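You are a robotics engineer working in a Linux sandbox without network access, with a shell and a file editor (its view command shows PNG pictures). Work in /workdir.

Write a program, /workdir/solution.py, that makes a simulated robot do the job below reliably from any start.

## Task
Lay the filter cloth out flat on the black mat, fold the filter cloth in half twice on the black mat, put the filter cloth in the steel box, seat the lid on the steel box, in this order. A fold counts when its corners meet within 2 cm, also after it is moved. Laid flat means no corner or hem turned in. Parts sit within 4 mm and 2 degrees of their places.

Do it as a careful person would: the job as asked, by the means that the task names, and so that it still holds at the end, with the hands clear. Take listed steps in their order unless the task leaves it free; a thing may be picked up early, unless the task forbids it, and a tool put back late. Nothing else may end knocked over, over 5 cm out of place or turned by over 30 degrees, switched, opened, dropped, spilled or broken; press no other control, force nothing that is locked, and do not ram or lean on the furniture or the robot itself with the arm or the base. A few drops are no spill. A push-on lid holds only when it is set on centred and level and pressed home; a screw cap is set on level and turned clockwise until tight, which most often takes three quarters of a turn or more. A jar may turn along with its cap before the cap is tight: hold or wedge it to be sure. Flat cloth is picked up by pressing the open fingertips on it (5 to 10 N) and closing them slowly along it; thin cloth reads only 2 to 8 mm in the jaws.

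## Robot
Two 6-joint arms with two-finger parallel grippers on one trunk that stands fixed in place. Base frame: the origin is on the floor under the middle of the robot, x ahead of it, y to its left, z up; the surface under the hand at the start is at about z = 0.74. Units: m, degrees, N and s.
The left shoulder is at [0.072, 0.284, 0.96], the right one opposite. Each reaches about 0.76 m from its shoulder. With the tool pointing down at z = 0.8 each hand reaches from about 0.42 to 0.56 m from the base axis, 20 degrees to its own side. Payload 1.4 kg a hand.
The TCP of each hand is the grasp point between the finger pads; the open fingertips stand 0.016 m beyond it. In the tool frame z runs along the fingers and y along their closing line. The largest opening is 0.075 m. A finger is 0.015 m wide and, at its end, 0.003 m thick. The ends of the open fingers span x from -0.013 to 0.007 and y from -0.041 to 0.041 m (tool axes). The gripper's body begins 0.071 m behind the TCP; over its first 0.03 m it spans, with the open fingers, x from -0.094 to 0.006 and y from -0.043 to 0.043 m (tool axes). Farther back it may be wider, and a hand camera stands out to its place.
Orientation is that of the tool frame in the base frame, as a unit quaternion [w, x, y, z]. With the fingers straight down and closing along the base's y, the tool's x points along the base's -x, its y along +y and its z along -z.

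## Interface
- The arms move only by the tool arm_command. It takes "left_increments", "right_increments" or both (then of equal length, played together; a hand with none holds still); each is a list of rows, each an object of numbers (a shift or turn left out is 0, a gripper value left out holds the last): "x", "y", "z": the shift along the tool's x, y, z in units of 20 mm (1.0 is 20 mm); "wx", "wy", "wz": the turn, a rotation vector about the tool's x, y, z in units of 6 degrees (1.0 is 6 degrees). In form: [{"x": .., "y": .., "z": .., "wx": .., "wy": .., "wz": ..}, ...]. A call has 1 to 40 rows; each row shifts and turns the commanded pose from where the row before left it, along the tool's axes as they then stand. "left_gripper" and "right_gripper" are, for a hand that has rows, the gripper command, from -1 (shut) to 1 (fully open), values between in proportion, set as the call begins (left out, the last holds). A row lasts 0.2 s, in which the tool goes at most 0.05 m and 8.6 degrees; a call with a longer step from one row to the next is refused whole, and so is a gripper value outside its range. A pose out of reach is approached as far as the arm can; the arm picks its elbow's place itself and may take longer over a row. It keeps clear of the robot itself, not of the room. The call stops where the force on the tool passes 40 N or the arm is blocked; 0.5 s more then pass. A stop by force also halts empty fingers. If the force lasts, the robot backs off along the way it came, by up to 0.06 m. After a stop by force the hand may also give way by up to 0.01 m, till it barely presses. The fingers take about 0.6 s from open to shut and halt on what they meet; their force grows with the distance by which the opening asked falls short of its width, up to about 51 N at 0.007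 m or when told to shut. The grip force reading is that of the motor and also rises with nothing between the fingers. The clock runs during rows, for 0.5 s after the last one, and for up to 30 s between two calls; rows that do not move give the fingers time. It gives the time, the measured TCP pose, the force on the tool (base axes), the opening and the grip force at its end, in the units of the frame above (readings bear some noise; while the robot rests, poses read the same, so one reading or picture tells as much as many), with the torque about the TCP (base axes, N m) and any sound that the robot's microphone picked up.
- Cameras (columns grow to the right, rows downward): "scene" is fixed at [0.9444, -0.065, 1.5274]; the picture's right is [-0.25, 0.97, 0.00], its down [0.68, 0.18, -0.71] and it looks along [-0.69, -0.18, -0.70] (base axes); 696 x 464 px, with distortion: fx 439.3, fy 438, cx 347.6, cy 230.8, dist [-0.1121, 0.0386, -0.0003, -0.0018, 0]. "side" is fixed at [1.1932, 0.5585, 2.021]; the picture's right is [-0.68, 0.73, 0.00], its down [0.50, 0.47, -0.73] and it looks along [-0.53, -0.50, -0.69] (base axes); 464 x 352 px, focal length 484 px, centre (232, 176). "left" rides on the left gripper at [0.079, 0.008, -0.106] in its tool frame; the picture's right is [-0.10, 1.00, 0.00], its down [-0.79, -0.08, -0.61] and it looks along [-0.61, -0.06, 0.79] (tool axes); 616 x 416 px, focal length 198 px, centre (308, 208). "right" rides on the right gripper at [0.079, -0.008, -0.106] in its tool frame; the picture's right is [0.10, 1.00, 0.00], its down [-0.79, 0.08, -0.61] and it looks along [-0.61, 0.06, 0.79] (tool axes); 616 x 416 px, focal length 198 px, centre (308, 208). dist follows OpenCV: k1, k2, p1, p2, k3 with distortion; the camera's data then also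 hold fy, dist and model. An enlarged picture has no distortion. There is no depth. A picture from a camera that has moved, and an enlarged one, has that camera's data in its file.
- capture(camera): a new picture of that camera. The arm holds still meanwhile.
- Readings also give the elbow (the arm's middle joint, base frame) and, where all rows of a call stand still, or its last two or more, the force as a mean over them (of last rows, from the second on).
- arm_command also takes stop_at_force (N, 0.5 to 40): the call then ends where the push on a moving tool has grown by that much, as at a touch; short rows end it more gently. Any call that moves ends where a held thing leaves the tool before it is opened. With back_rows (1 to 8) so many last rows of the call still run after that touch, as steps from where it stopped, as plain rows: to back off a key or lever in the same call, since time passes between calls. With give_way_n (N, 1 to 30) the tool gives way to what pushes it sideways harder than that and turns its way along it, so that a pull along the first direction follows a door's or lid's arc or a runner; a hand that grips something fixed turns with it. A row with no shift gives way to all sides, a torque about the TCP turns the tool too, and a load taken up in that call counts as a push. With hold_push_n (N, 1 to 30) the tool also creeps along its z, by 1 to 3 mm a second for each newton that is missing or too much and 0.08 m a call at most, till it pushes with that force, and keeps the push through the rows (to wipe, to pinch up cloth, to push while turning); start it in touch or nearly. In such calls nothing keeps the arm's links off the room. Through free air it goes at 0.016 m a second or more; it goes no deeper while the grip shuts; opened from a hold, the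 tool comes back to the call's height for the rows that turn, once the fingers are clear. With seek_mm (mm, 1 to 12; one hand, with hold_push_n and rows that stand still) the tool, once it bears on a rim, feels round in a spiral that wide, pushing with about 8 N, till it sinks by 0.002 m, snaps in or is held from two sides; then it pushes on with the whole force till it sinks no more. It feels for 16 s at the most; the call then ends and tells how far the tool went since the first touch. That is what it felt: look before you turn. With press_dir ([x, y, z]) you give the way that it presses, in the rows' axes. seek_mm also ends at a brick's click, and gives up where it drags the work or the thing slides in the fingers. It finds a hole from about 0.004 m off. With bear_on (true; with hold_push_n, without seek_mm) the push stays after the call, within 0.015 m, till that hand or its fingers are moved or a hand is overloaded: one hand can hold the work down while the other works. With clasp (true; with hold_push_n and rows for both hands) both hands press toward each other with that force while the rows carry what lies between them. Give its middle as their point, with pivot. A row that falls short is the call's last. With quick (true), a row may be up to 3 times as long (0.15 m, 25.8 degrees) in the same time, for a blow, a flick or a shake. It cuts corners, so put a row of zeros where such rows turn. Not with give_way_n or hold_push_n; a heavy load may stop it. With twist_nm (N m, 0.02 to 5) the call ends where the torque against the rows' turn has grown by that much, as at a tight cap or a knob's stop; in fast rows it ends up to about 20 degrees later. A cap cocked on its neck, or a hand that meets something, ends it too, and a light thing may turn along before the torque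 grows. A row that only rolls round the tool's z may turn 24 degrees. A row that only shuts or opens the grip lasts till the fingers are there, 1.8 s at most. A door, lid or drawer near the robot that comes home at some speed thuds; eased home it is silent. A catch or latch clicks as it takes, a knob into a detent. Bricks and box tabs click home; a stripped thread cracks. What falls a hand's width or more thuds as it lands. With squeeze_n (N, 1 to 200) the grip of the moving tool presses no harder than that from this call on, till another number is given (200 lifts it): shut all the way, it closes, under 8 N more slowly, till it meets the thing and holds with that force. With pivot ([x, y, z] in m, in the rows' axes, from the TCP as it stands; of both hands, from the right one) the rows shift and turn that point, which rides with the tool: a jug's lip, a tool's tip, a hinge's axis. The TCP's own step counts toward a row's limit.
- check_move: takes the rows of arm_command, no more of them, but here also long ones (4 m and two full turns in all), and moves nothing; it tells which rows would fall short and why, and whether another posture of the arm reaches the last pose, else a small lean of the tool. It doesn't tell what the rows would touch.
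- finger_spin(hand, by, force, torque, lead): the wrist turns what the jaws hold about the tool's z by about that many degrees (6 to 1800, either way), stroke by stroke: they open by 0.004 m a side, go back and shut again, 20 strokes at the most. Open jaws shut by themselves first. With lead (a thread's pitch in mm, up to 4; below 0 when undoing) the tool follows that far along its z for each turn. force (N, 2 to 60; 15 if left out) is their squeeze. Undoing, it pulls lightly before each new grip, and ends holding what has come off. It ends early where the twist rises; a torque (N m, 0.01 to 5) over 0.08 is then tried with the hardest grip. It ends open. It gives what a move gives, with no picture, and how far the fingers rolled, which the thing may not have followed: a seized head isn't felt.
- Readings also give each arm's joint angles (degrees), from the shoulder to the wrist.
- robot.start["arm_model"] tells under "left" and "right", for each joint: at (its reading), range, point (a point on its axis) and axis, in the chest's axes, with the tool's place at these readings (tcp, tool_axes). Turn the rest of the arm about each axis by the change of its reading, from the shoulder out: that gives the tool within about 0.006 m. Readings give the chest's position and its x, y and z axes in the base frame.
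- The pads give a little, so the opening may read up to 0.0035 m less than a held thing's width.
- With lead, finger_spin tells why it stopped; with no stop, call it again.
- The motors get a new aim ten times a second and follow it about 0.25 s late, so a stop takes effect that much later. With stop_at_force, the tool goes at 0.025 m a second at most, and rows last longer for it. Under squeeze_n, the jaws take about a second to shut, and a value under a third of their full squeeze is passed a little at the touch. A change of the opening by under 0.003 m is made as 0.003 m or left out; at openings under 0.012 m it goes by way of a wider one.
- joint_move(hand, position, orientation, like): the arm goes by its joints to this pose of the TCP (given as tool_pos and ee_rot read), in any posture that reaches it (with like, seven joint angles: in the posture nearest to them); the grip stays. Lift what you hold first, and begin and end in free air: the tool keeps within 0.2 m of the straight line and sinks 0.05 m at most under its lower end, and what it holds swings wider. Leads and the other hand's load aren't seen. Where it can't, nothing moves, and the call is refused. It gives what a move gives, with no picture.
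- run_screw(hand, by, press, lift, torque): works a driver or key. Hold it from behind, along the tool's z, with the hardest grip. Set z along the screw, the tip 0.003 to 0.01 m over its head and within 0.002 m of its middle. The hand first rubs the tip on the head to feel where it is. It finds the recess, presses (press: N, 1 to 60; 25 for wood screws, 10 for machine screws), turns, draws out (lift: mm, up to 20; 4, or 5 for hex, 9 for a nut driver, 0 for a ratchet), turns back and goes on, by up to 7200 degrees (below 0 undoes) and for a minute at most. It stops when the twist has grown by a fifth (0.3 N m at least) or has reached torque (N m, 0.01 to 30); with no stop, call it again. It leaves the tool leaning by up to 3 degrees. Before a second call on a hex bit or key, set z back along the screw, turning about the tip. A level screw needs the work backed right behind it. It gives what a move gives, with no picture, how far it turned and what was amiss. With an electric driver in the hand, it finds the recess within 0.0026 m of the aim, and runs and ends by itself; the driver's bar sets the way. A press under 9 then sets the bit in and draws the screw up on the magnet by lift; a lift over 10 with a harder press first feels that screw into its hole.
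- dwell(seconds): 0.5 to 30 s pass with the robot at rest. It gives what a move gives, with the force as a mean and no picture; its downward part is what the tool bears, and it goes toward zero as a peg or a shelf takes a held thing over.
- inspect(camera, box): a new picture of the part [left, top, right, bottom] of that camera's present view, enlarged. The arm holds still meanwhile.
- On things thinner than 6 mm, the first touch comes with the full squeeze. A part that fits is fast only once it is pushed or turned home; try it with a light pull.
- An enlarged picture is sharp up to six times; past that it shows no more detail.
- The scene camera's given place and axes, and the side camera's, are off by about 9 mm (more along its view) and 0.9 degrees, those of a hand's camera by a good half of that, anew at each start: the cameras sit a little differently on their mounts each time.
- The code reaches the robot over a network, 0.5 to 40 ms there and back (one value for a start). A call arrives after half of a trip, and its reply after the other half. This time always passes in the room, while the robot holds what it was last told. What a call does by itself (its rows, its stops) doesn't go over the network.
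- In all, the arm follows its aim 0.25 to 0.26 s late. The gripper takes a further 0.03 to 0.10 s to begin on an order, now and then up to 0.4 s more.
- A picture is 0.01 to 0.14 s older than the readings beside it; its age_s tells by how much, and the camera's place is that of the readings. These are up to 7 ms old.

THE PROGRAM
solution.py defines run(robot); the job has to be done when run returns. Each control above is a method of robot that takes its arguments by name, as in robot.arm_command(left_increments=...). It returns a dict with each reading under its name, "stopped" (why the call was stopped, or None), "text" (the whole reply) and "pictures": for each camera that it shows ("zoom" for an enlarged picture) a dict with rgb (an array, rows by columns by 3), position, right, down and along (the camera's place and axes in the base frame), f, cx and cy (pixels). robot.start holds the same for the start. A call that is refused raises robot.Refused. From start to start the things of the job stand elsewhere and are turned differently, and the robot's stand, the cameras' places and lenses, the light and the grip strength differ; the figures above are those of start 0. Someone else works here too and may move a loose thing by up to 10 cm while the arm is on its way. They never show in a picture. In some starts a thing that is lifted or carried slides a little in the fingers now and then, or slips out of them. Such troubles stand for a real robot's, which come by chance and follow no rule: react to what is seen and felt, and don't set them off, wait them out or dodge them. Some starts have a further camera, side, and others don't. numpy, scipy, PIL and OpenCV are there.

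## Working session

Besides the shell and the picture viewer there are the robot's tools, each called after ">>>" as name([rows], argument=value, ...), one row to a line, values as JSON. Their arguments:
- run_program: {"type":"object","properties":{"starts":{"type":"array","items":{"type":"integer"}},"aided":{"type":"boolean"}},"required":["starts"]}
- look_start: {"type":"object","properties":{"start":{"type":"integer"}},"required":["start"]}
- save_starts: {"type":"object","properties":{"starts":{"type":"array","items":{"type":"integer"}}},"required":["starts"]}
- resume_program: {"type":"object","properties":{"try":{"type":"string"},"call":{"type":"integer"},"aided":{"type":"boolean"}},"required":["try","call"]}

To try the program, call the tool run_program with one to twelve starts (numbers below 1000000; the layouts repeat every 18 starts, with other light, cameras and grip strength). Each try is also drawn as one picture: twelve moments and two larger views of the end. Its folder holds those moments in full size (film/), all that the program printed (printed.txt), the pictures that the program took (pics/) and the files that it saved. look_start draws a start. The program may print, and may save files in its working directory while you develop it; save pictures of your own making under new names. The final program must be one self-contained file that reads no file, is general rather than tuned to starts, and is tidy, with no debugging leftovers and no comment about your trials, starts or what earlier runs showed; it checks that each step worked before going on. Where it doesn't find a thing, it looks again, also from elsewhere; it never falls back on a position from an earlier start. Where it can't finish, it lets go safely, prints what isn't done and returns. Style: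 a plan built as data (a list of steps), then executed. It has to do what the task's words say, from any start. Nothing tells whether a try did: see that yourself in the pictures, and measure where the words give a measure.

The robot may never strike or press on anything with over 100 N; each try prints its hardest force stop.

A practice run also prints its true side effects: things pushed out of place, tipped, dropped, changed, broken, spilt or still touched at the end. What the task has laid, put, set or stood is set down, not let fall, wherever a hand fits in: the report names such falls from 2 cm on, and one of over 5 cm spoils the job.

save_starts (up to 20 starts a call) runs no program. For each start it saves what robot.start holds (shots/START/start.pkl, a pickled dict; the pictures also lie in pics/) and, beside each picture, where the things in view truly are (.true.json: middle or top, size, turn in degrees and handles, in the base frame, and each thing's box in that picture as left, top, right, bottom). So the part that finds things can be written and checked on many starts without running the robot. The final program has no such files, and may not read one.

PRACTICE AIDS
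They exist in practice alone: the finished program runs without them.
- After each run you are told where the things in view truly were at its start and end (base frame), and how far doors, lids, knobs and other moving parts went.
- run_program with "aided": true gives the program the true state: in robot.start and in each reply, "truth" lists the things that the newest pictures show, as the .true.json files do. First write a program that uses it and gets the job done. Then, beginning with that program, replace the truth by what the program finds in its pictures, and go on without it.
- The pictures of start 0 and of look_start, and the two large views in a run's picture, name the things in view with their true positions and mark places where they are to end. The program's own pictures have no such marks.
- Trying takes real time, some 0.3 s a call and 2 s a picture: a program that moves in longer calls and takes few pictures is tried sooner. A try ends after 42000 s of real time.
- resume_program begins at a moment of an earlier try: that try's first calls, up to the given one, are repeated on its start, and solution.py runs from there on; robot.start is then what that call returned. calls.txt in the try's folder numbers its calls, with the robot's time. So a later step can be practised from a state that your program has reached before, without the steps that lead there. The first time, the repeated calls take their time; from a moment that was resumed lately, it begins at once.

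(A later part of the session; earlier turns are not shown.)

View /workdir/dev/t.png

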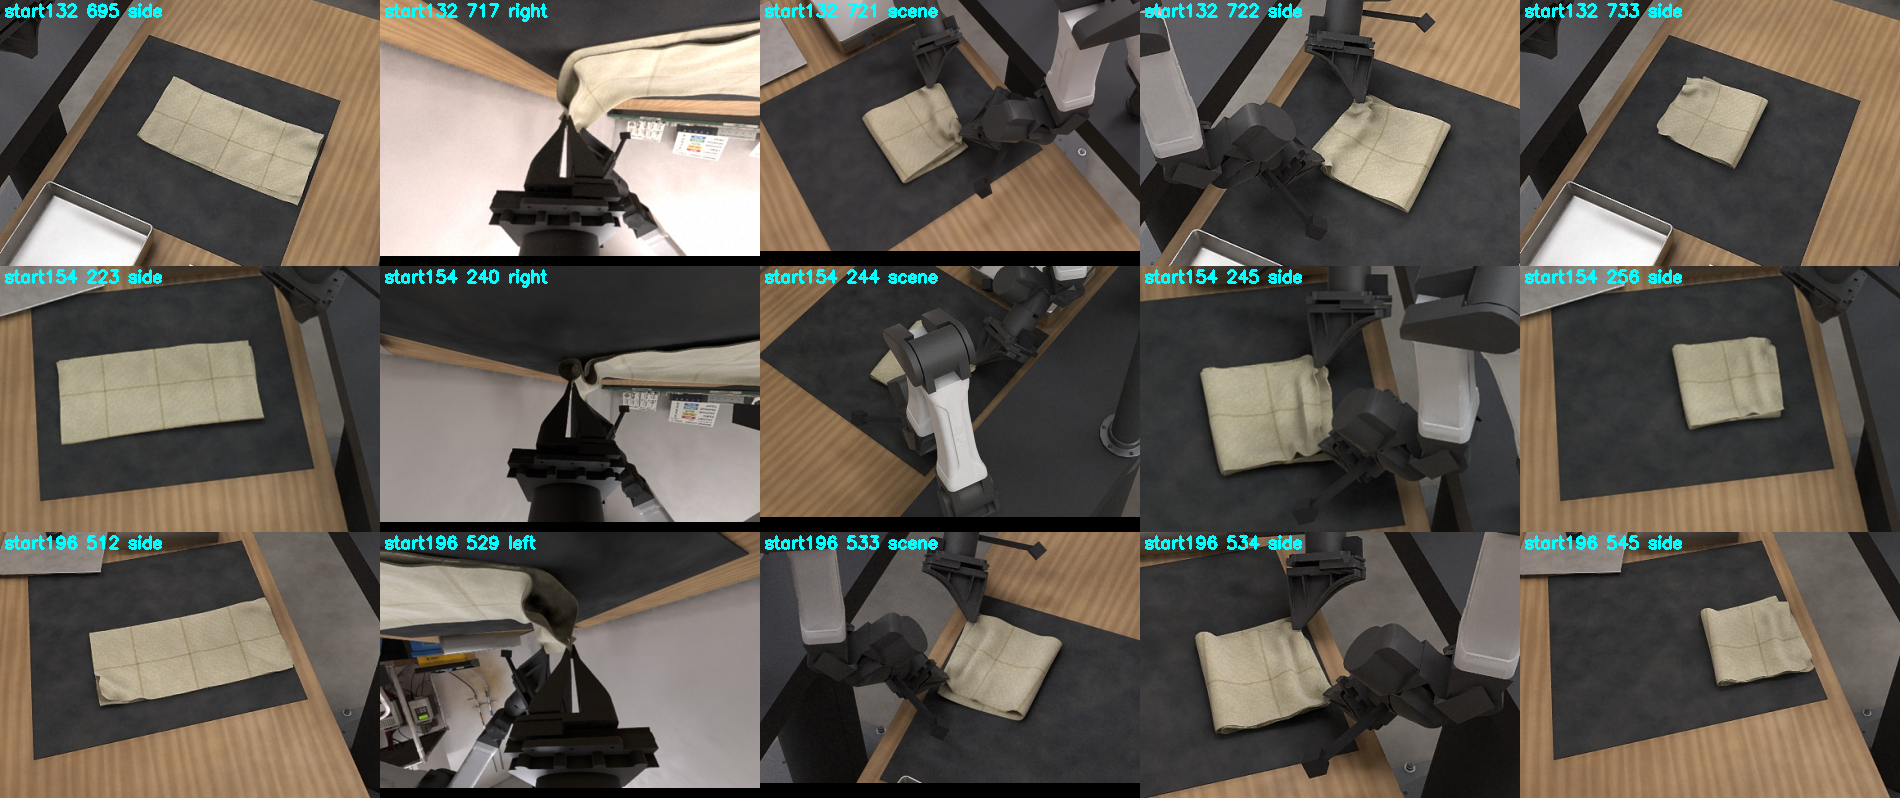

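```bash
cd /workdir && ls && wc -l src/* && cat src/i_box.py
```

```text
dev
pics
runs
shots
solution.py
src
start0
   150 src/a_geometry.py
   173 src/b_pictures.py
   167 src/c_survey.py
   378 src/d_motion.py
    53 src/e_setup.py
   188 src/f_cloth_vision.py
   173 src/f_steel_vision.py
   343 src/g_cloth_hands.py
   461 src/h_cloth_steps.py
    52 src/i_box.py
   228 src/j_lid.py
   104 src/y_job.py
    11 src/z_run.py
  2481 total


# ---------------------------------------------------------------- into the box

TOW_LENGTH = 0.15
TOW_STEER = rad(60)
TOW_END = 0.09


def towing(xy, lie, box, way):
    """The stops of a towed corner that bring the cloth round, like a trailer, and in along this diagonal of the box."""
    stops, across = [], left_of(way)
    while (along := (xy - box.middle) @ way) < TOW_END and len(stops) < 240:
        off, tail = abs((xy - box.middle) @ across), (xy - TOW_LENGTH * direction(lie) - box.middle) @ across
        ahead = min(along + 0.06, TOW_END + 0.01 if off < 0.05 else -0.1 - off / 2)
        target = box.middle + ahead * way - 0.4 * tail * np.clip((TOW_END - 0.06 - along) / 0.1, 0, 1) * across
        steer = np.clip(wrap(heading(target - xy) - lie), -TOW_STEER, TOW_STEER)
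        xy, lie = xy + 0.005 * direction(lie + steer), lie + np.sin(steer) * 0.005 / TOW_LENGTH
        height = np.interp(along, [-0.1, 0, TOW_END], [0.075, 0.05, 0.012]) - np.interp(box.outside(xy), [0.05, 0.13], [0, 0.04])
        stops.append((at(xy, height), lie + 0.3 * steer))
    return stops[::-10][::-1]


def box_cloth(job):
    """Take the folded cloth by its closed corner, and tow it over the mat and the rim into the box."""
    rig, box, hand = job.rig, job.box, job.rig.right
    corner = folded_corners(job)[2 if job.hem_side > 0 else 1]
    options = scoop_options(hand, corner, 1, (0,), (0,), Straddle)
    grip = next((grip for grip in options if direction(grip.facing) @ corner.inward < 0), None)
    if not grip or not take(rig, [grip], 0.02):
        raise Failed('the folded cloth cannot be taken')
    way = heading(-job.site.ahead - job.site.left)
    route = [hand.q]
    for tip, facing in towing(grip.pinch, grip.facing, box, direction(way + wrap(box.yaw + np.pi / 4 - way, np.pi / 2))):
        roll = np.clip(wrap(facing - hand.outward(tip)), -rad(108), rad(108))
        route.append(hand.reach(tip, grip_axes(hand.outward(tip) + roll), route[-1]))
        note('  stop', tip - [0, 0, MAT_Z], f'facing {np.degrees(facing):.0f} roll {np.degrees(route[-1][5]):.0f} tilt {np.degrees(np.arccos(-hand.pose(route[-1])[1][2,2])):.0f} short {norm(hand.pose(route[-1])[0]-tip)*1e3:.0f}')
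    for part in (slice(1, -6), slice(-6, -2), slice(-2, None)):
        if not rig.line({hand: route[part]}, speed=0.12) or hand.width < HOLDING:
            raise Spoilt('the cloth was lost on the way')
        stage_tow(part.stop, grip)
    let_go(rig, [hand], 0.022)


def boxed(job):
    """Whether the cloth shows in the box's opening, and nowhere outside it."""
    grid = Grid(job.box.middle - 0.2, job.box.middle + 0.2, 0.002)
    beyond = job.box.outside(grid.xy)
    shown = [grid.draw(view, cloth_pixels(view) & ~view.hidden, MAT_Z + BOX_RIM) > 0.5 for view in job.views]
    inside, outside = ([(cloth & part).sum() * grid.step ** 2 for cloth in shown] for part in (beyond < 0, beyond > 0.005))
    note('boxed', np.array(inside) * 10, np.array(outside) * 10)
    return max(inside) > 0.008 and min(sorted(outside)[-2:]) < 0.0004
```

```bash
cd /workdir && cat src/y_job.py src/z_run.py && cat dev/x35.py && cat dev/an129.py && cat dev/x34.py && cat dev/tr.py
```

```text
# ---------------------------------------------------------------- the job

TIME_LIMIT = 1800
HEAP_FOCUS, MAT_FOCUS, STEEL_FOCUS = np.array([-0.06, 0.2]), np.array([-0.02, 0.04]), np.array([0.05, -0.3])
VANTAGES = np.array([[0.0, -0.12], [0.05, -0.3], [0.2, -0.2], [-0.1, -0.35]])


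class Job:
    """The robot, and the things as they were last seen."""

    def __init__(self, rig):
        self.rig, self.site, self.tries = rig, choose_site(rig), Counter()
        self.cloth = self.tips = self.box = self.lid = self.carried = None
        self.views, self.shunned, self.mended = [], [], []
        self.lays = self.misses = self.setbacks = self.hem_side = 0
        self.shovelled = False

    def track(self, views):
        """Follow the lid and the box in these views, search for them where they have moved, and keep clear of them."""
        lid, box = self.lid, self.box
        self.lid = lid = lid and lid.half and fit_lid(views, lid) or find_lid(views, box) or lid
        if lid and lid.height < BOX_RIM:
            self.box = box = box and fit_box(hide(views, lid), box) or find_box(views, lid) or box
        if lid and box:
            self.rig.obstacles.update(box=Square(box.middle, box.yaw, BOX_HALF + 0.0015, BOX_RIM),
                                      lid=Square(lid.middle, lid.yaw, LID_HALF, lid.height),
                                      knob=Square(lid.middle, 0.0, KNOB_RADIUS, lid.height + KNOB_TOP))
            stage_things(self)

    def look(self, focus):
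        """Stand back, and see the things with all cameras, closely round the focus."""
        rig = self.rig
        rig.travel({hand: watch_pose(hand, focus) for hand in rig.hands})
        hands = [view for view in map(rig.look, HANDS) if view.registered]
        steel = rig.fixed_views([at(STEEL_FOCUS)], 0.28)
        self.views = hands + (steel if focus is STEEL_FOCUS else rig.fixed_views([at(focus)], 0.25))
        self.cloth, self.tips = cloth_outline(self.views), None
        stage(f'area {self.cloth.area:.4f}')
        self.track(steel + hands)


def steel_found(job):
    return job.box is not None and job.lid is not None


def find_steel(job):
    """Look closely for the box and the lid, each time from elsewhere."""
    rig, place = job.rig, VANTAGES[job.tries[find_steel] % len(VANTAGES)]
    rig.travel({hand: watch_pose(hand, place) for hand in rig.hands})
    job.track(rig.close_views(rig.hands, [at(STEEL_FOCUS)], 0.28))


Step = namedtuple('Step', 'name act check focus tries needs_last')
PLAN = (
    Step('find the box and the lid', find_steel, steel_found, HEAP_FOCUS, 5, False),
    Step('make room for the cloth', park_lid, lid_aside, HEAP_FOCUS, 6, False),
    Step('spread the cloth out', spread_cloth, lies_open, MAT_FOCUS, 40, False),
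    Step('lay its corners flat', flatten_tips, lies_flat, MAT_FOCUS, 24, True),
    Step('turn the cloth the right way', turn_over, lies_ready, MAT_FOCUS, 2, True),
    Step('fold the cloth in half', fold_once, folded_once, MAT_FOCUS, 10, True),
    Step('fold the cloth in half again', fold_again, folded_twice, MAT_FOCUS, 12, True),
    Step('put the cloth in the box', box_cloth, boxed, STEEL_FOCUS, 10, True),
    Step('seat the lid on the box', seat_lid, seated, STEEL_FOCUS, 8, False),
)


def free_hands(job):
    """Set down whatever the hands still hold."""
    rig, carried, job.carried = job.rig, job.carried, None
    for _ in range(3):
        if carried and carried.hand.opening == 0 and carried.held():
            with suppress(Failed):
                carried.set_down(rig, parking_place(job))
    if carried and carried.hand.opening == 0:
        leave_knob(rig)
    put_down(rig)


def execute(job, plan):
    """Try each step until its check holds, going back where earlier work has come undone; the steps left."""
    done = 0
    while done < len(plan):
        step = plan[done]
        if step.check(job):
            done += 1
        elif step.needs_last and not plan[done - 1].check(job):
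            done -= 1
        elif job.tries[step.act] >= step.tries or job.rig.time > TIME_LIMIT:
            break
        else:
            job.tries[step.act] += 1
            note('####', step.name, job.tries[step.act])
            focus = step.focus
            try:
                step.act(job)
            except (Failed, job.rig.robot.Refused) as trouble:
                print(f'{step.name}: {trouble}')
                job.setbacks += 3 if isinstance(trouble, Spoilt) else 1
                focus = MAT_FOCUS if step.needs_last else focus
            free_hands(job)
            job.look(focus)
    return plan[done:]


def run(robot):
    left = PLAN
    try:
        rig = Rig(robot, start_survey(robot))
        learn_arms(rig)
        left = execute(Job(rig), PLAN)
    except (Failed, robot.Refused) as trouble:
        print(trouble)
    print('Not done: ' + '; '.join(step.name for step in left) if left else 'Done.')
def stage_left(s,off):
    n=SPY[0].n; C=corners_now(); t=s.hand.tip-[0,0,MAT_Z]; k=np.argsort(norm(C-t,axis=1))[:s.layers]
    missed=bool((C[k][:,2]<.025).any()); note('   LEFT',f'pic{n} share {off:.2f} missed {missed} tool',(C[k]-t)@s.hand.pose()[1],'z',C[k][:,2])
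def stage_tip(job,corner,missing):
    n=SPY[0].n; C=corners_now(); k=norm(C[:,:2]-corner.xy,axis=1).argmin(); d=(C[k,:2]-corner.xy)@corner.inward
    note('   TIP',n-3,4,corner.xy,corner.inward,'own',int(k),f'in {d*1e3:.1f} z {C[k,2]*1e3:.1f} blunt {corner.blunt*1e3:.1f}',np.array(missing))
    LAST['C']=C
LAST={}
def stage_limpness(job):
    C=LAST['C']; return .001 if (-C[:,0]+C[:,1]).argmax()%2 else -.001
def stage_drag():
    d=(.008,.014)[int(SPY[0].t*1000)%2]; note('   DRAG',d); return d
def stage_snap(tag,hand):
    snap(SPY[0].rig,tag.replace(' ','_'),hand.tip*[1,1,0]+[0,0,MAT_Z],.2)
def stage_stroke(s):
    SPY[0].rig.glance(s.hand); C=corners_now(); note('  snap prestroke',f'pic{SPY[0].n}',C,'at',s.xy,f'tilt {np.degrees(s.tilt):.0f}')
def stage_tow(part,grip):
    if part: snap(SPY[0].rig,f'tow{part}',at(grip.hand.tip[:2]+.11*grip.hand.pose()[1][:2,0],.03),.16)
plain_boxed=boxed; SEEN=[0]
def trial_boxed(job):
    ok=plain_boxed(job)
    if ok and not SEEN[0]:
        SEEN[0]=1; job.rig.zoom(job.views[1],[at(job.box.middle)],.11); job.rig.fixed_views([at(job.box.middle)],.11)
    return ok
def experiment(spy,rig,resumed):
    global TIME_LIMIT
    TIME_LIMIT=720; learn_arms(rig)
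    note('LEFT UNDONE',[s.name for s in execute(Job(rig),[s._replace(check=trial_boxed) if s.check is plain_boxed else s for s in PLAN])])
# pictures of the boxed cloth: the scene zoom after boxing
import sys,re,glob,subprocess,pickle
args=[]
for r in sorted(glob.glob(f'/workdir/runs/{sys.argv[1]}*')):
    L=open(r+'/notes.txt').read().split('\n'); k=[i for i,l in enumerate(L) if '#### put' in l]
    if not k: continue
    n=next((int(l[1:].split()[0]) for l in L[k[-1]:] if '== area' in l),None)
    if n: args.append(f"{r.split('/')[-1]}:{','.join(str(n+int(d)) for d in sys.argv[2].split(','))}")
subprocess.run(['python3','/workdir/dev/sh2.py',sys.argv[3],sys.argv[4]]+args)
def stage_fold(tag,scoops): pass
def stage_scoop(tag,scoops):
    if tag in('shut',): SPY[0].rig.glance(scoops[0].hand)
def spread_now(tag,u):
    P=corners_now()[ORDER]; Q=P-P.mean(0); u=np.r_[u,0]; v=np.cross(UP,u)
    note('RESULT',tag,'out',Q@u,'lat',Q@v,'z',P[:,2],f'D {max(norm(a-b) for a in P for b in P)*1e3:.0f} xy {max(norm((a-b)[:2]) for a in P for b in P)*1e3:.0f}','at',P.mean(0)-SPY[0].rig.right.tip+[0,0,MAT_Z],f'lie {np.degrees(heading(SPY[0].rig.right.tip[:2]-P.mean(0)[:2])):.0f}')
class Straddle(Pinch):
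    aims,press=2,4.
    def place(self):
        super().place(); self.lead,self.opening=0.,OPEN
    def amiss(self,rig): return norm(self.miss())>.005
def towing(xy,lie,middle,way,end,L=.15,lim=65,look=.06,over=.5):
    out=[]
    while (along:=(xy-middle)@way)<end and len(out)<200:
        tail=(xy-L*direction(lie)-middle)@left_of(way)
        aside=-over*tail*np.clip((end-along-look)/.1,0,1)
        target=middle+min(along+look,end+.01)*way+aside*left_of(way)
        steer=np.clip(wrap(heading(target-xy)-lie),-rad(lim),rad(lim))
        xy,lie=xy+.005*direction(lie+steer),lie+np.sin(steer)*.005/L
        out.append((xy,lie,steer))
    return out[::-10][::-1]
def box_cloth(job):
    rig, box, hand = job.rig, job.box, job.rig.right
    corner = folded_corners(job)[2 if job.hem_side > 0 else 1]
    Straddle.inset=V.get('inset',.02)
    scoop = next(s for s in scoop_options(hand, corner, 4, (0,), (0,), Straddle) if direction(s.facing)@corner.inward<0)
    if not take(rig, [scoop], 0.02): raise Failed('the folded cloth cannot be taken')
    way=direction(box.yaw+np.pi/4+np.pi/2*np.round(wrap(heading(job.site.ahead)-.75*np.pi-box.yaw-np.pi/4)/(np.pi/2)))
    route=[hand.q]; lies=[]
    for xy,lie,steer in towing(scoop.pinch,heading(-scoop.bisector),box.middle,way,V.get('end',.09),over=V.get('over',.4),lim=V.get('lim',65)):
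        along=(xy-box.middle)@way
        height=np.interp(along,*V.get('prof',([-.3,-.2,-.1,0,.09],[.035,.075,.075,.05,.012])))
        facing=lie+V.get('lead',.3)*steer
        out=hand.outward(xy); facing=out+np.clip(wrap(facing-out),-rad(108),rad(108))
        route.append(hand.reach(at(xy,height),tipped(direction(lie),-rad(V.get('lean',0)))@grip_axes(facing),route[-1])); lies.append(lie)
        note('  stop',xy,f'along {along*1e3:.0f} h {height*1e3:.0f} lie {np.degrees(lie):.0f} roll {np.degrees(route[-1][5]):.0f} tilt {np.degrees(np.arccos(-hand.pose(route[-1])[1][2,2])):.0f}')
    route=route[1:]
    for part in (slice(0,-6), slice(-6,-3), slice(-3,-1), slice(-1,None)):
        if not rig.line({hand: route[part]}, speed=V.get('speed',.12)) or hand.width < HOLDING:
            note('RESULT lost',hand.width)
        lie=lies[part][-1]
        rig.fixed_views([at(hand.tip[:2]-.11*direction(lie),.03)],.16); spread_now(f'part{part.stop} w{hand.width*1e4:.0f} plan {np.degrees(lie):.0f}',-direction(lie))
    let_go(rig, [hand], 0.022)
    rig.travel({hand:watch_pose(hand,STEEL_FOCUS)})
    rig.glance(hand); spread_now('BOX',-way); rig.fixed_views([at(job.box.middle)],.12)
ORDER=None
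def experiment(spy,rig,resumed):
    global ORDER
    hem,ORDER=STATES[spy.n]
    job=resumed_job(spy,rig); job.hem_side=hem
    note('VARIANT',V); spread_now('F2',unit(np.array([-1.,hem])))
    try: box_cloth(job)
    except Failed as e: return note('RESULT',e)
# tr.py template run call "dict(...)" : show the last result, build the next trial
import sys,subprocess,glob,os
sys.path.insert(0,'/workdir/dev'); from order import order_of
last=max(glob.glob('/workdir/runs/*/notes.txt'),key=os.path.getmtime)
if 'VARIANT' in open(last).read():
    print(last.split('/')[-2]); print(''.join(l[:230].rstrip('\n')+'\n' for l in open(last) if any(k in l for k in('VARIANT','RESULT','press ','swept','LEFT','Error','line ','!!','XX'))))
if len(sys.argv)>1:
    t,run,n,V=sys.argv[1:5]
    open('/workdir/dev/xt.py','w').write(open(f'/workdir/dev/{t}.py').read()+f'\nSTATES={{{n}:{order_of(run,int(n))}}}\nV={V}\n')
    subprocess.run(['python3','/workdir/dev/build.py','/workdir/dev/xt.py',run,n],check=True)
```

```bash
cd /workdir && cat src/d_motion.py
```

```text
# ---------------------------------------------------------------- motion

JOINT_SIGNS = {'left': np.array([-1, 1, 1, 1, 1, 1]), 'right': np.array([1, 1, 1, 1, -1, -1])}
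JOINT_STIFFNESS = np.array([80., 80, 80, 10, 10, 10])
JOINT_EASE = np.array([1, 1, 1, 0.5, 0.3, 0.3])
OPEN = 0.075
ROW_TIME = 0.2
GRIPPER_BALLS = np.array([[-0.044, 0, -0.12, 0.04], [-0.066, 0, -0.085, 0.045], [-0.022, 0, -0.085, 0.045],
                          [0.04, 0, -0.105, 0.014], [0.085, 0, -0.112, 0.021], [-0.02, 0, -0.045, 0.032],
                          [-0.008, 0, -0.015, 0.02], [-0.003, 0, 0.005, 0.012]])
PLATE = np.array([[-0.09, -0.432, 0.795], [0.161, 0.432, 0.858]])
PLATE_MARGINS = np.array([0.017, 0.015, 0.017, 0.017, 0.034, 0.035, 0.015, 0.016, 0.038, 0.038, 0.048])
ARM_GAP = 0.02
ELBOW_SPARE = rad(37)


def grip_axes(facing, tilt=0.0, tilt_heading=None):
    """Tool axes with the camera looking along facing, and the fingers tilted toward tilt_heading."""
    toward = facing if tilt_heading is None else tilt_heading
    return turn(-tilt * np.r_[left_of(direction(toward)), 0]) @ about_z(facing) @ FINGERS_DOWN


def gap_between(balls, others):
    return (norm(balls[:, None, :3] - others[:, :3], axis=2) - balls[:, 3:] - others[:, 3]).min()


def tip_jacobian(q):
    def tip(angles):
        tcp, axes = chain(angles)[3:]
        return tcp + axes @ TCP_TO_TIP
    return np.array([(tip(q + 1e-4 * e) - tip(q)) / 1e-4 for e in np.eye(6)]).T


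class Hand:
    """One arm, addressed by the true pose of the point between its fingertips."""

    def __init__(self, name, survey, start, obstacles):
        self.name, self.survey, self.obstacles = name, survey, obstacles
        self.read(start)
        self.aim = self.q.copy()
        self.goal = self.q.copy()
        self.load, self.support, self.burden = np.zeros(6), np.zeros(6), 0.0
        self.opening, self.astray = OPEN, False

    def read(self, reply):
        angles = np.array(reply[self.name + '_joint angles'])[[0, 1, 3, 4, 5, 6]]
        self.q = rad(angles - [0, 0, 0, 0, 90, 0]) * JOINT_SIGNS[self.name]
        self.width = reply[self.name + '_grip_width']
        self.force = self.survey.stand()[1] @ reply[self.name + '_wrist_force']

    @property
    def foot(self):
        return self.survey.foot_pose(self.name)[0]

    def pose(self, q=None):
        tcp, axes = self.survey.tool_pose(self.name, self.q if q is None else q)
        return tcp + axes @ TCP_TO_TIP, axes

    @property
    def tip(self):
        return self.pose()[0]

    def joints(self, tip, axes):
        return self.survey.joints_for(self.name, tip - axes @ TCP_TO_TIP, axes)

    def crowding(self, q):
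        """How far each part of the hand intrudes on the room kept round the robot, the table and the things on it."""
        balls = self.balls(q)[-11:]
        shift, swing = self.survey.stand()
        centres = (balls[:, :3] - shift) @ swing
        gaps = [norm(centres - np.clip(centres, *PLATE), axis=1) - balls[:, 3] - PLATE_MARGINS,
                norm(balls[3:, :2] - self.foot[:2], axis=1) - balls[3:, 3] - 0.07,
                balls[:-3, 2] - balls[:-3, 3] - MAT_Z - 0.015]
        gaps += [thing.gaps(balls[:-2]) - 0.013 for thing in self.obstacles.values()]
        return np.maximum(-np.concatenate(gaps), 0)

    def can_take(self, q, intrusion=0.0):
        return joint_room(q) > rad(2) and self.crowding(q).max() <= intrusion

    def reach(self, tip, axes, guess=None, hinge=None):
        """Joint angles that put the fingertips there, the axes turned as little as need be, and that about the hinge."""
        def misfit(q):
            place, actual = self.pose(q)
            error = turn_vector(actual @ axes.T)
            error = error if hinge is None else error - 0.7 * (error @ hinge) * hinge
            return np.r_[(place - tip) / 0.0005, error / rad(10), self.crowding(q) / 0.001]

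        low, high = JOINT_LOW + rad(2), JOINT_HIGH - rad(2)
        low[2] = np.interp(tip[2] - MAT_Z, [0.035, 0.08], [low[2], ELBOW_SPARE + rad(2)])  # a stretched arm shakes
        q = self.joints(tip, axes)
        guess = q if guess is None else guess
        if self.can_take(q) and q[2] > low[2] and abs(q[5] - guess[5]) < np.pi:
            return q
        return least_squares(misfit, np.clip(guess, low + 0.01, high - 0.01), bounds=(low, high), ftol=1e-3,
                             max_nfev=60).x

    def shifted(self, q, tip):
        """Joint angles near these that bring the fingertips to this place nearby."""
        for _ in range(3):
            slopes = self.survey.foot_pose(self.name)[1] @ tip_jacobian(q) * JOINT_EASE
            step = slopes.T @ np.linalg.solve(slopes @ slopes.T + 1e-4 * np.eye(3), tip - self.pose(q)[0])
            q = np.clip(q + JOINT_EASE * step, JOINT_LOW - rad(2), JOINT_HIGH + rad(2))
        return q

    def outward(self, xy):
        return heading(np.asarray(xy)[:2] - self.foot[:2])

    def balls(self, q=None):
        """Balls (x, y, z, radius) that cover the arm; the last eight are the hand."""
        q = (self.q if q is None else q) + self.survey.x[self.survey.part[self.name]][:6]
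        elbow, joint, wrist, tcp, axes = chain(q)
        motor = wrist + 0.055 * np.cross(about_z(q[0])[:, 1], unit(joint - wrist))
        centres = np.vstack([np.linspace(0 * elbow, elbow, 6), np.linspace(elbow, joint, 6), wrist, motor,
                             tcp + GRIPPER_BALLS[:, :3] @ axes.T])
        foot, lean = self.survey.foot_pose(self.name)
        return np.c_[foot + centres @ lean.T, np.r_[np.full(14, 0.042), GRIPPER_BALLS[:, 3]]]

    def fingers(self, q, opening):
        """Balls that cover the fingers at this opening."""
        tip, axes = self.pose(q)
        return np.array([np.r_[tip + axes @ [x, side * (opening / 2 + y), z], radius] for side in (1, -1)
                         for x, y, z, radius in ((0, 0, -0.006, 0.008), (-0.004, 0.002, -0.024, 0.012),
                                                 (-0.01, 0.004, -0.045, 0.018))])

    def bearing(self, force, q=None):
        """The joint offsets with which the fingertips exert this force."""
        return tip_jacobian(self.q if q is None else q).T @ (self.survey.stand()[1].T @ force) / JOINT_STIFFNESS

    def aims_along(self, path, load):
        """Joint aims that make the sticking joints follow the path, bear the hand's burden and end with this load."""
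        usual = stiction(self.q)
        lead = np.clip(self.aim - self.q - self.load - self.support, -1.8 * usual, 1.8 * usual)
        ways = first_ways = np.sign(lead)
        surplus = np.maximum(np.abs(lead) - usual, -rad(0.15)) * (np.abs(lead) > 0.6 * usual) * (not self.load.any())
        driven, last, aims = np.zeros(6, bool), self.q, []
        for k, q in enumerate(path):
            moves, presses = np.abs(q - last) > rad(0.1), np.abs(load) > 0.5 * usual
            ways = np.where(presses, np.sign(load), np.where(moves, np.sign(q - last), ways))
            driven, last = driven | moves | presses, np.where(moves, q, last)
            kept = (ways == first_ways) * (np.abs(q - self.q) < rad(15)) * ~presses
            lead = lead + driven * np.clip(ways * (stiction(q) + kept * surplus) - lead, -rad(1.6), rad(1.6))
            share = min((k + 1) / max(len(path) - 1, 1), 1)
            self.support = self.bearing(self.burden * UP, q) if self.burden else np.zeros(6)
            aims.append(q + lead + self.support + self.load + share * (load - self.load))
        return aims


def row_between(before, after):
    """The row that leads from one set of joint angles to another."""
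    (tcp, axes), (next_tcp, next_axes) = chain(before)[3:], chain(after)[3:]
    numbers = np.r_[axes.T @ (next_tcp - tcp) / 0.02, turn_vector(axes.T @ next_axes) / rad(6)]
    return dict(zip(('x', 'y', 'z', 'wx', 'wy', 'wz'), numbers.tolist()))


def row_length(before, after):
    """That row's share of the longest step allowed."""
    numbers = list(row_between(before, after).values())
    return max(norm(numbers[:3]) * 0.02 / 0.049, norm(numbers[3:]) * 6 / 8.4)


def short_steps(before, after):
    """The way between two sets of joint angles for each hand, cut into steps that a row can make."""
    parts = int(np.ceil(max(row_length(a, b) for a, b in zip(before, after))))
    if parts <= 1:
        return [after]
    stops = np.linspace(before, after, parts + 1)
    return [step for a, b in zip(stops, stops[1:]) for step in short_steps(a, b)]


def paced(path):
    """The path (steps by hands by joints), slowed where it is fast and eased in and out."""
    lengths = np.array([max(max(row_length(a, b) for a, b in zip(before, after)), np.abs(after - before).max() / rad(13))
                        for before, after in zip(path, path[1:])])
    gone = np.cumsum(lengths) - lengths / 2
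    allowed = np.minimum(np.sqrt(0.04 + np.minimum(0.5 * gone, 0.22 * (lengths.sum() - gone))), 0.86)
    times = np.r_[0, np.cumsum(np.maximum(lengths / allowed, 1))]
    return interp1d(times, path, axis=0)(np.linspace(0, times[-1], int(np.ceil(times[-1] - 0.01)) + 1))


class Rig:
    """Both arms and all cameras."""

    def __init__(self, robot, survey):
        self.robot, self.survey, self.obstacles, self.time = robot, survey, {}, 0.0
        self.left, self.right = self.hands = [Hand(name, survey, robot.start, self.obstacles) for name in HANDS]

    def other(self, hand):
        return self.right if hand is self.left else self.left

    def hidden(self, view):
        """Where the robot may stand between the camera and the table."""
        mask = np.uint8(~view.clear_of_gripper())
        shift, swing = self.survey.stand()
        plate = np.array([[x, y, z] for x in np.linspace(*PLATE[:, 0], 3) for y in np.linspace(*PLATE[:, 1], 9)
                          for z in PLATE[:, 2]]) @ swing.T + shift
        plate = plate[(plate - view.place) @ view.axes[:, 2] > 0.05]
        if len(plate):
            cv2.fillConvexPoly(mask, cv2.convexHull(np.int32(view.project(plate))), 1)
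        for hand in self.hands:
            for ball in hand.balls()[:0 if hand.name == view.camera else None]:
                depth = (ball[:3] - view.place) @ view.axes[:, 2]
                if depth > 0.1:
                    radius = (ball[3] + 0.022) * view.focal[0] * norm(ball[:3] - view.place) / depth ** 2
                    cv2.circle(mask, tuple(int(n) for n in view.project(ball[:3])), int(radius), 1, -1)
        return mask > 0

    def read(self, reply):
        for hand in self.hands:
            hand.read(reply)
        self.time = reply['time_s']
        return reply

    def anchor(self, hand):
        """Make the pose where the hand is its commanded pose, which is unknown after a row fell short."""
        q = hand.q.copy()
        tcp, axes = chain(q)[3:]
        angles = np.degrees(q * JOINT_SIGNS[hand.name]) + [0, 0, 0, 0, 90, 0]
        with suppress(self.robot.Refused):
            self.read(self.robot.joint_move(hand=hand.name, position=(self.survey.foot[hand.name] + tcp).tolist(),
                                            orientation=np.roll(Rotation.from_matrix(axes).as_quat(), 1).tolist(),
                                            like=np.insert(angles, 2, 0).tolist()))
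            hand.aim, hand.astray = q, False
        note('anchor', hand.name, not hand.astray)

    def command(self, steps, **arguments):
        """One call that leads the hands' aims through these steps; its reply, and the number of rows that ran."""
        for hand, aims in steps.items():
            arguments[hand.name + '_increments'] = [row_between(a, b) for a, b in zip([hand.aim] + aims, aims)]
        reply = self.read(self.robot.arm_command(**arguments))
        short = dict(re.findall(r'(\w+) hand out of reach.*?row (\d+)', reply['text'])) if len(steps) == 2 else {}
        count = min([len(aims)] + [int(row) for row in short.values()])
        for hand, aims in steps.items():
            hand.aim, hand.astray = aims[count - 1], hand.astray or hand.name in short
            if reply['stopped']:
                hand.aim, hand.goal, hand.astray = hand.q.copy(), hand.q.copy(), False
                hand.load, hand.support = np.zeros(6), np.zeros(6)
            adrift = hand.opening > 0 and np.abs(hand.aim - hand.q - hand.load).max() > rad(4)
            if (hand.astray or adrift) and hand.tip[2] > MAT_Z + 0.025:
                self.anchor(hand)
        return reply, count

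    def set_jaws(self, openings):
        for hand, opening in openings.items():
            hand.opening = opening
        return {hand.name + '_gripper': float(2 * opening / OPEN - 1) for hand, opening in openings.items()}

    def play(self, paths, openings=None, loads=None, **options):
        """Run joint paths of equal length; False if the robot stopped short of their end."""
        hands, aims = list(paths), []
        path = paced(np.stack([[hand.q] + list(paths[hand]) for hand in hands], 1))
        for k, hand in enumerate(hands):
            load = (loads or {}).get(hand, np.zeros(6))
            aims.append(hand.aims_along(list(path[1:, k]) + [path[-1, k]], load))
            hand.goal, hand.load = path[-1, k], load
        steps = [np.array([hand.aim for hand in hands])]
        for step in np.stack(aims, 1):
            steps += short_steps(steps[-1], step)
        steps, jaws, setbacks = steps[1:], self.set_jaws(openings or {}), 0
        while steps:
            chunk = (short_steps(np.array([hand.aim for hand in hands]), steps[0]) + steps[1:])
            reply, count = self.command({hand: [step[k] for step in chunk[:40]] for k, hand in enumerate(hands)},
                                        **jaws, **options)
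            setbacks += count < len(chunk[:40])
            if reply['stopped'] or 'meet the other arm' in reply['text'] or setbacks > 3:
                return False
            steps, jaws = chunk[count:], {}
        return True

    def skirt(self, before, after, depth=3):
        """The step from one set of joint angles to the next, with more stops where it would cut close by something."""
        middle = {hand: (before[hand] + q) / 2 for hand, q in after.items()}
        cutting = [hand for hand, q in middle.items() if hand.crowding(q).max() > 0.007]
        if not cutting or not depth:
            return [after]
        for hand in cutting:
            place = (hand.pose(before[hand])[0] + hand.pose(after[hand])[0]) / 2
            middle[hand] = hand.reach(place, hand.pose(middle[hand])[1], middle[hand])
        if any(hand.crowding(middle[hand]).max() > 0.007 for hand in cutting):
            return [after]
        return self.skirt(before, middle, depth - 1) + self.skirt(middle, after, depth - 1)

    def trace(self, routes, speed, rows=1, arcs=False):
        """Joint paths that lead the fingertips in step through lists of joint angles, straight or round the shoulder."""
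        steps = [{hand: hand.q for hand in routes}]
        stops = {hand: [(hand.pose(q)[0], q) for q in [hand.q] + route] for hand, route in routes.items()}
        for k in range(len(next(iter(routes.values())))):
            legs = {hand: stop[k] + stop[k + 1] for hand, stop in stops.items()}
            count = max(max(norm(end - tip) / (speed * ROW_TIME), np.abs(end_q - q).max() / rad(12))
                        for tip, q, end, end_q in legs.values())
            for share in np.linspace(0, 1, max(int(np.ceil(count)), rows) + 1)[1:]:
                step = {}
                for hand, (tip, q, end, end_q) in legs.items():
                    place = tip + share * (end - tip)
                    if arcs:
                        radii = norm(np.array([tip, end])[:, :2] - hand.foot[:2], axis=1)
                        place[:2] = hand.foot[:2] + np.interp(share, [0, 1], radii) * direction(hand.outward(place))
                    step[hand] = hand.shifted(q + share * (end_q - q), place)
                    if share < 1 and hand.crowding(step[hand]).max() > 0.003:
                        step[hand] = hand.reach(place, hand.pose(step[hand])[1], step[hand])
                steps += self.skirt(steps[-1], step)
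        return {hand: [step[hand] for step in steps[1:]] for hand in routes}

    def line(self, routes, speed=0.2, rows=1, **extras):
        return self.play(self.trace(routes, speed, rows), **extras)

    def swing(self, goals, **extras):
        """Go to these joint angles by the shortest way."""
        count = int(max(np.abs(q - hand.q).max() / rad(12) for hand, q in goals.items())) + 2
        return self.play({hand: np.linspace(hand.q, q, count)[1:] for hand, q in goals.items()}, **extras)

    def travel(self, goals, **extras):
        """Go through free air to these joint angles, one hand waiting for the other where they would meet."""
        paths = self.trace({hand: [q] for hand, q in goals.items()}, 0.25, arcs=True)
        count = len(next(iter(paths.values())))
        balls = [[hand.balls(q) for q in [hand.q] + paths.get(hand, [hand.q] * count)] for hand in self.hands]

        def steps(wait):
            return np.clip(np.arange(count + abs(wait) + 1)[:, None] - np.maximum([wait, -wait], 0), 0, count)

        def gap(wait):
            return min(gap_between(balls[0][i], balls[1][j]) for i, j in steps(wait))

        wait = max((0, -count // 2, count // 2, -count, count), key=lambda wait: min(gap(wait), ARM_GAP))
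        went = self.play({hand: [([hand.q] + paths[hand])[k] for k in ks[1:]]
                          for hand, ks in zip(self.hands, steps(wait).T) if hand in goals}, **extras)
        return went or all(norm(hand.tip - hand.pose(q)[0]) < 0.035 for hand, q in goals.items())

    def settle(self, hands, within=0.003, tries=2):
        """Nudge the joints until the fingertips rest where they were last sent."""
        for _ in range(tries):
            astray = [hand for hand in hands if norm(hand.tip - hand.pose(hand.goal)[0]) > within]
            if astray:
                self.play({hand: [hand.goal] for hand in astray})

    def grip(self, openings, rows=2, **options):
        """Set the fingers' openings while the arms keep their aim."""
        self.command({hand: [hand.aim] * rows for hand in openings}, **self.set_jaws(openings), **options)

    def rest(self, seconds):
        self.read(self.robot.dwell(seconds=seconds))

    def look(self, camera):
        """A new picture; that of a hand camera is fitted to the mat."""
        for pause in (0, 1.0):
            if pause:
                self.rest(pause)
            view = self.survey.view(camera, self.robot.capture(camera=camera)['pictures'][camera])
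            view.registered = camera not in HANDS or self.survey.register(view)
            if view.registered:
                break
        view.hidden = self.hidden(view)
        return view

    def glance(self, hand):
        """A new picture of a hand's camera, placed by the arm's readings alone."""
        return self.survey.view(hand.name, self.robot.capture(camera=hand.name)['pictures'][hand.name])

    def zoom(self, view, points, margin=0.0):
        """An enlarged picture, from where the view was taken, of the part round these points."""
        spots = np.array([point + margin * np.array([x, y, 0]) for point in points for x in (-1, 1) for y in (-1, 1)])
        pixels, size = view.project(spots), np.array(view.rgb.shape[1::-1])
        span = size * np.clip((np.ptp(pixels, axis=0) / size).max(), 1 / 6, 1)
        corner = np.clip((pixels.min(0) + pixels.max(0) - span) / 2, 0, size - span)
        box = [int(n) for n in np.r_[corner, corner + span]]
        close = self.survey.view(view.camera, self.robot.inspect(camera=view.camera, box=box)['pictures']['zoom'])
        close.place, close.axes = view.place, view.axes
        close.hidden = self.hidden(close)
        return close

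    def fixed_views(self, points, margin=0.0):
        """Enlarged pictures of these points from the cameras that stand in the room."""
        return [self.zoom(self.survey.view(*start), points, margin) for start in self.survey.fixed.items()]

    def close_views(self, hands, points, margin):
        """Enlarged pictures of these points from the cameras in the room and those of these hands."""
        return self.fixed_views(points, margin) + [self.zoom(self.look(hand.name), points, margin) for hand in hands]
```

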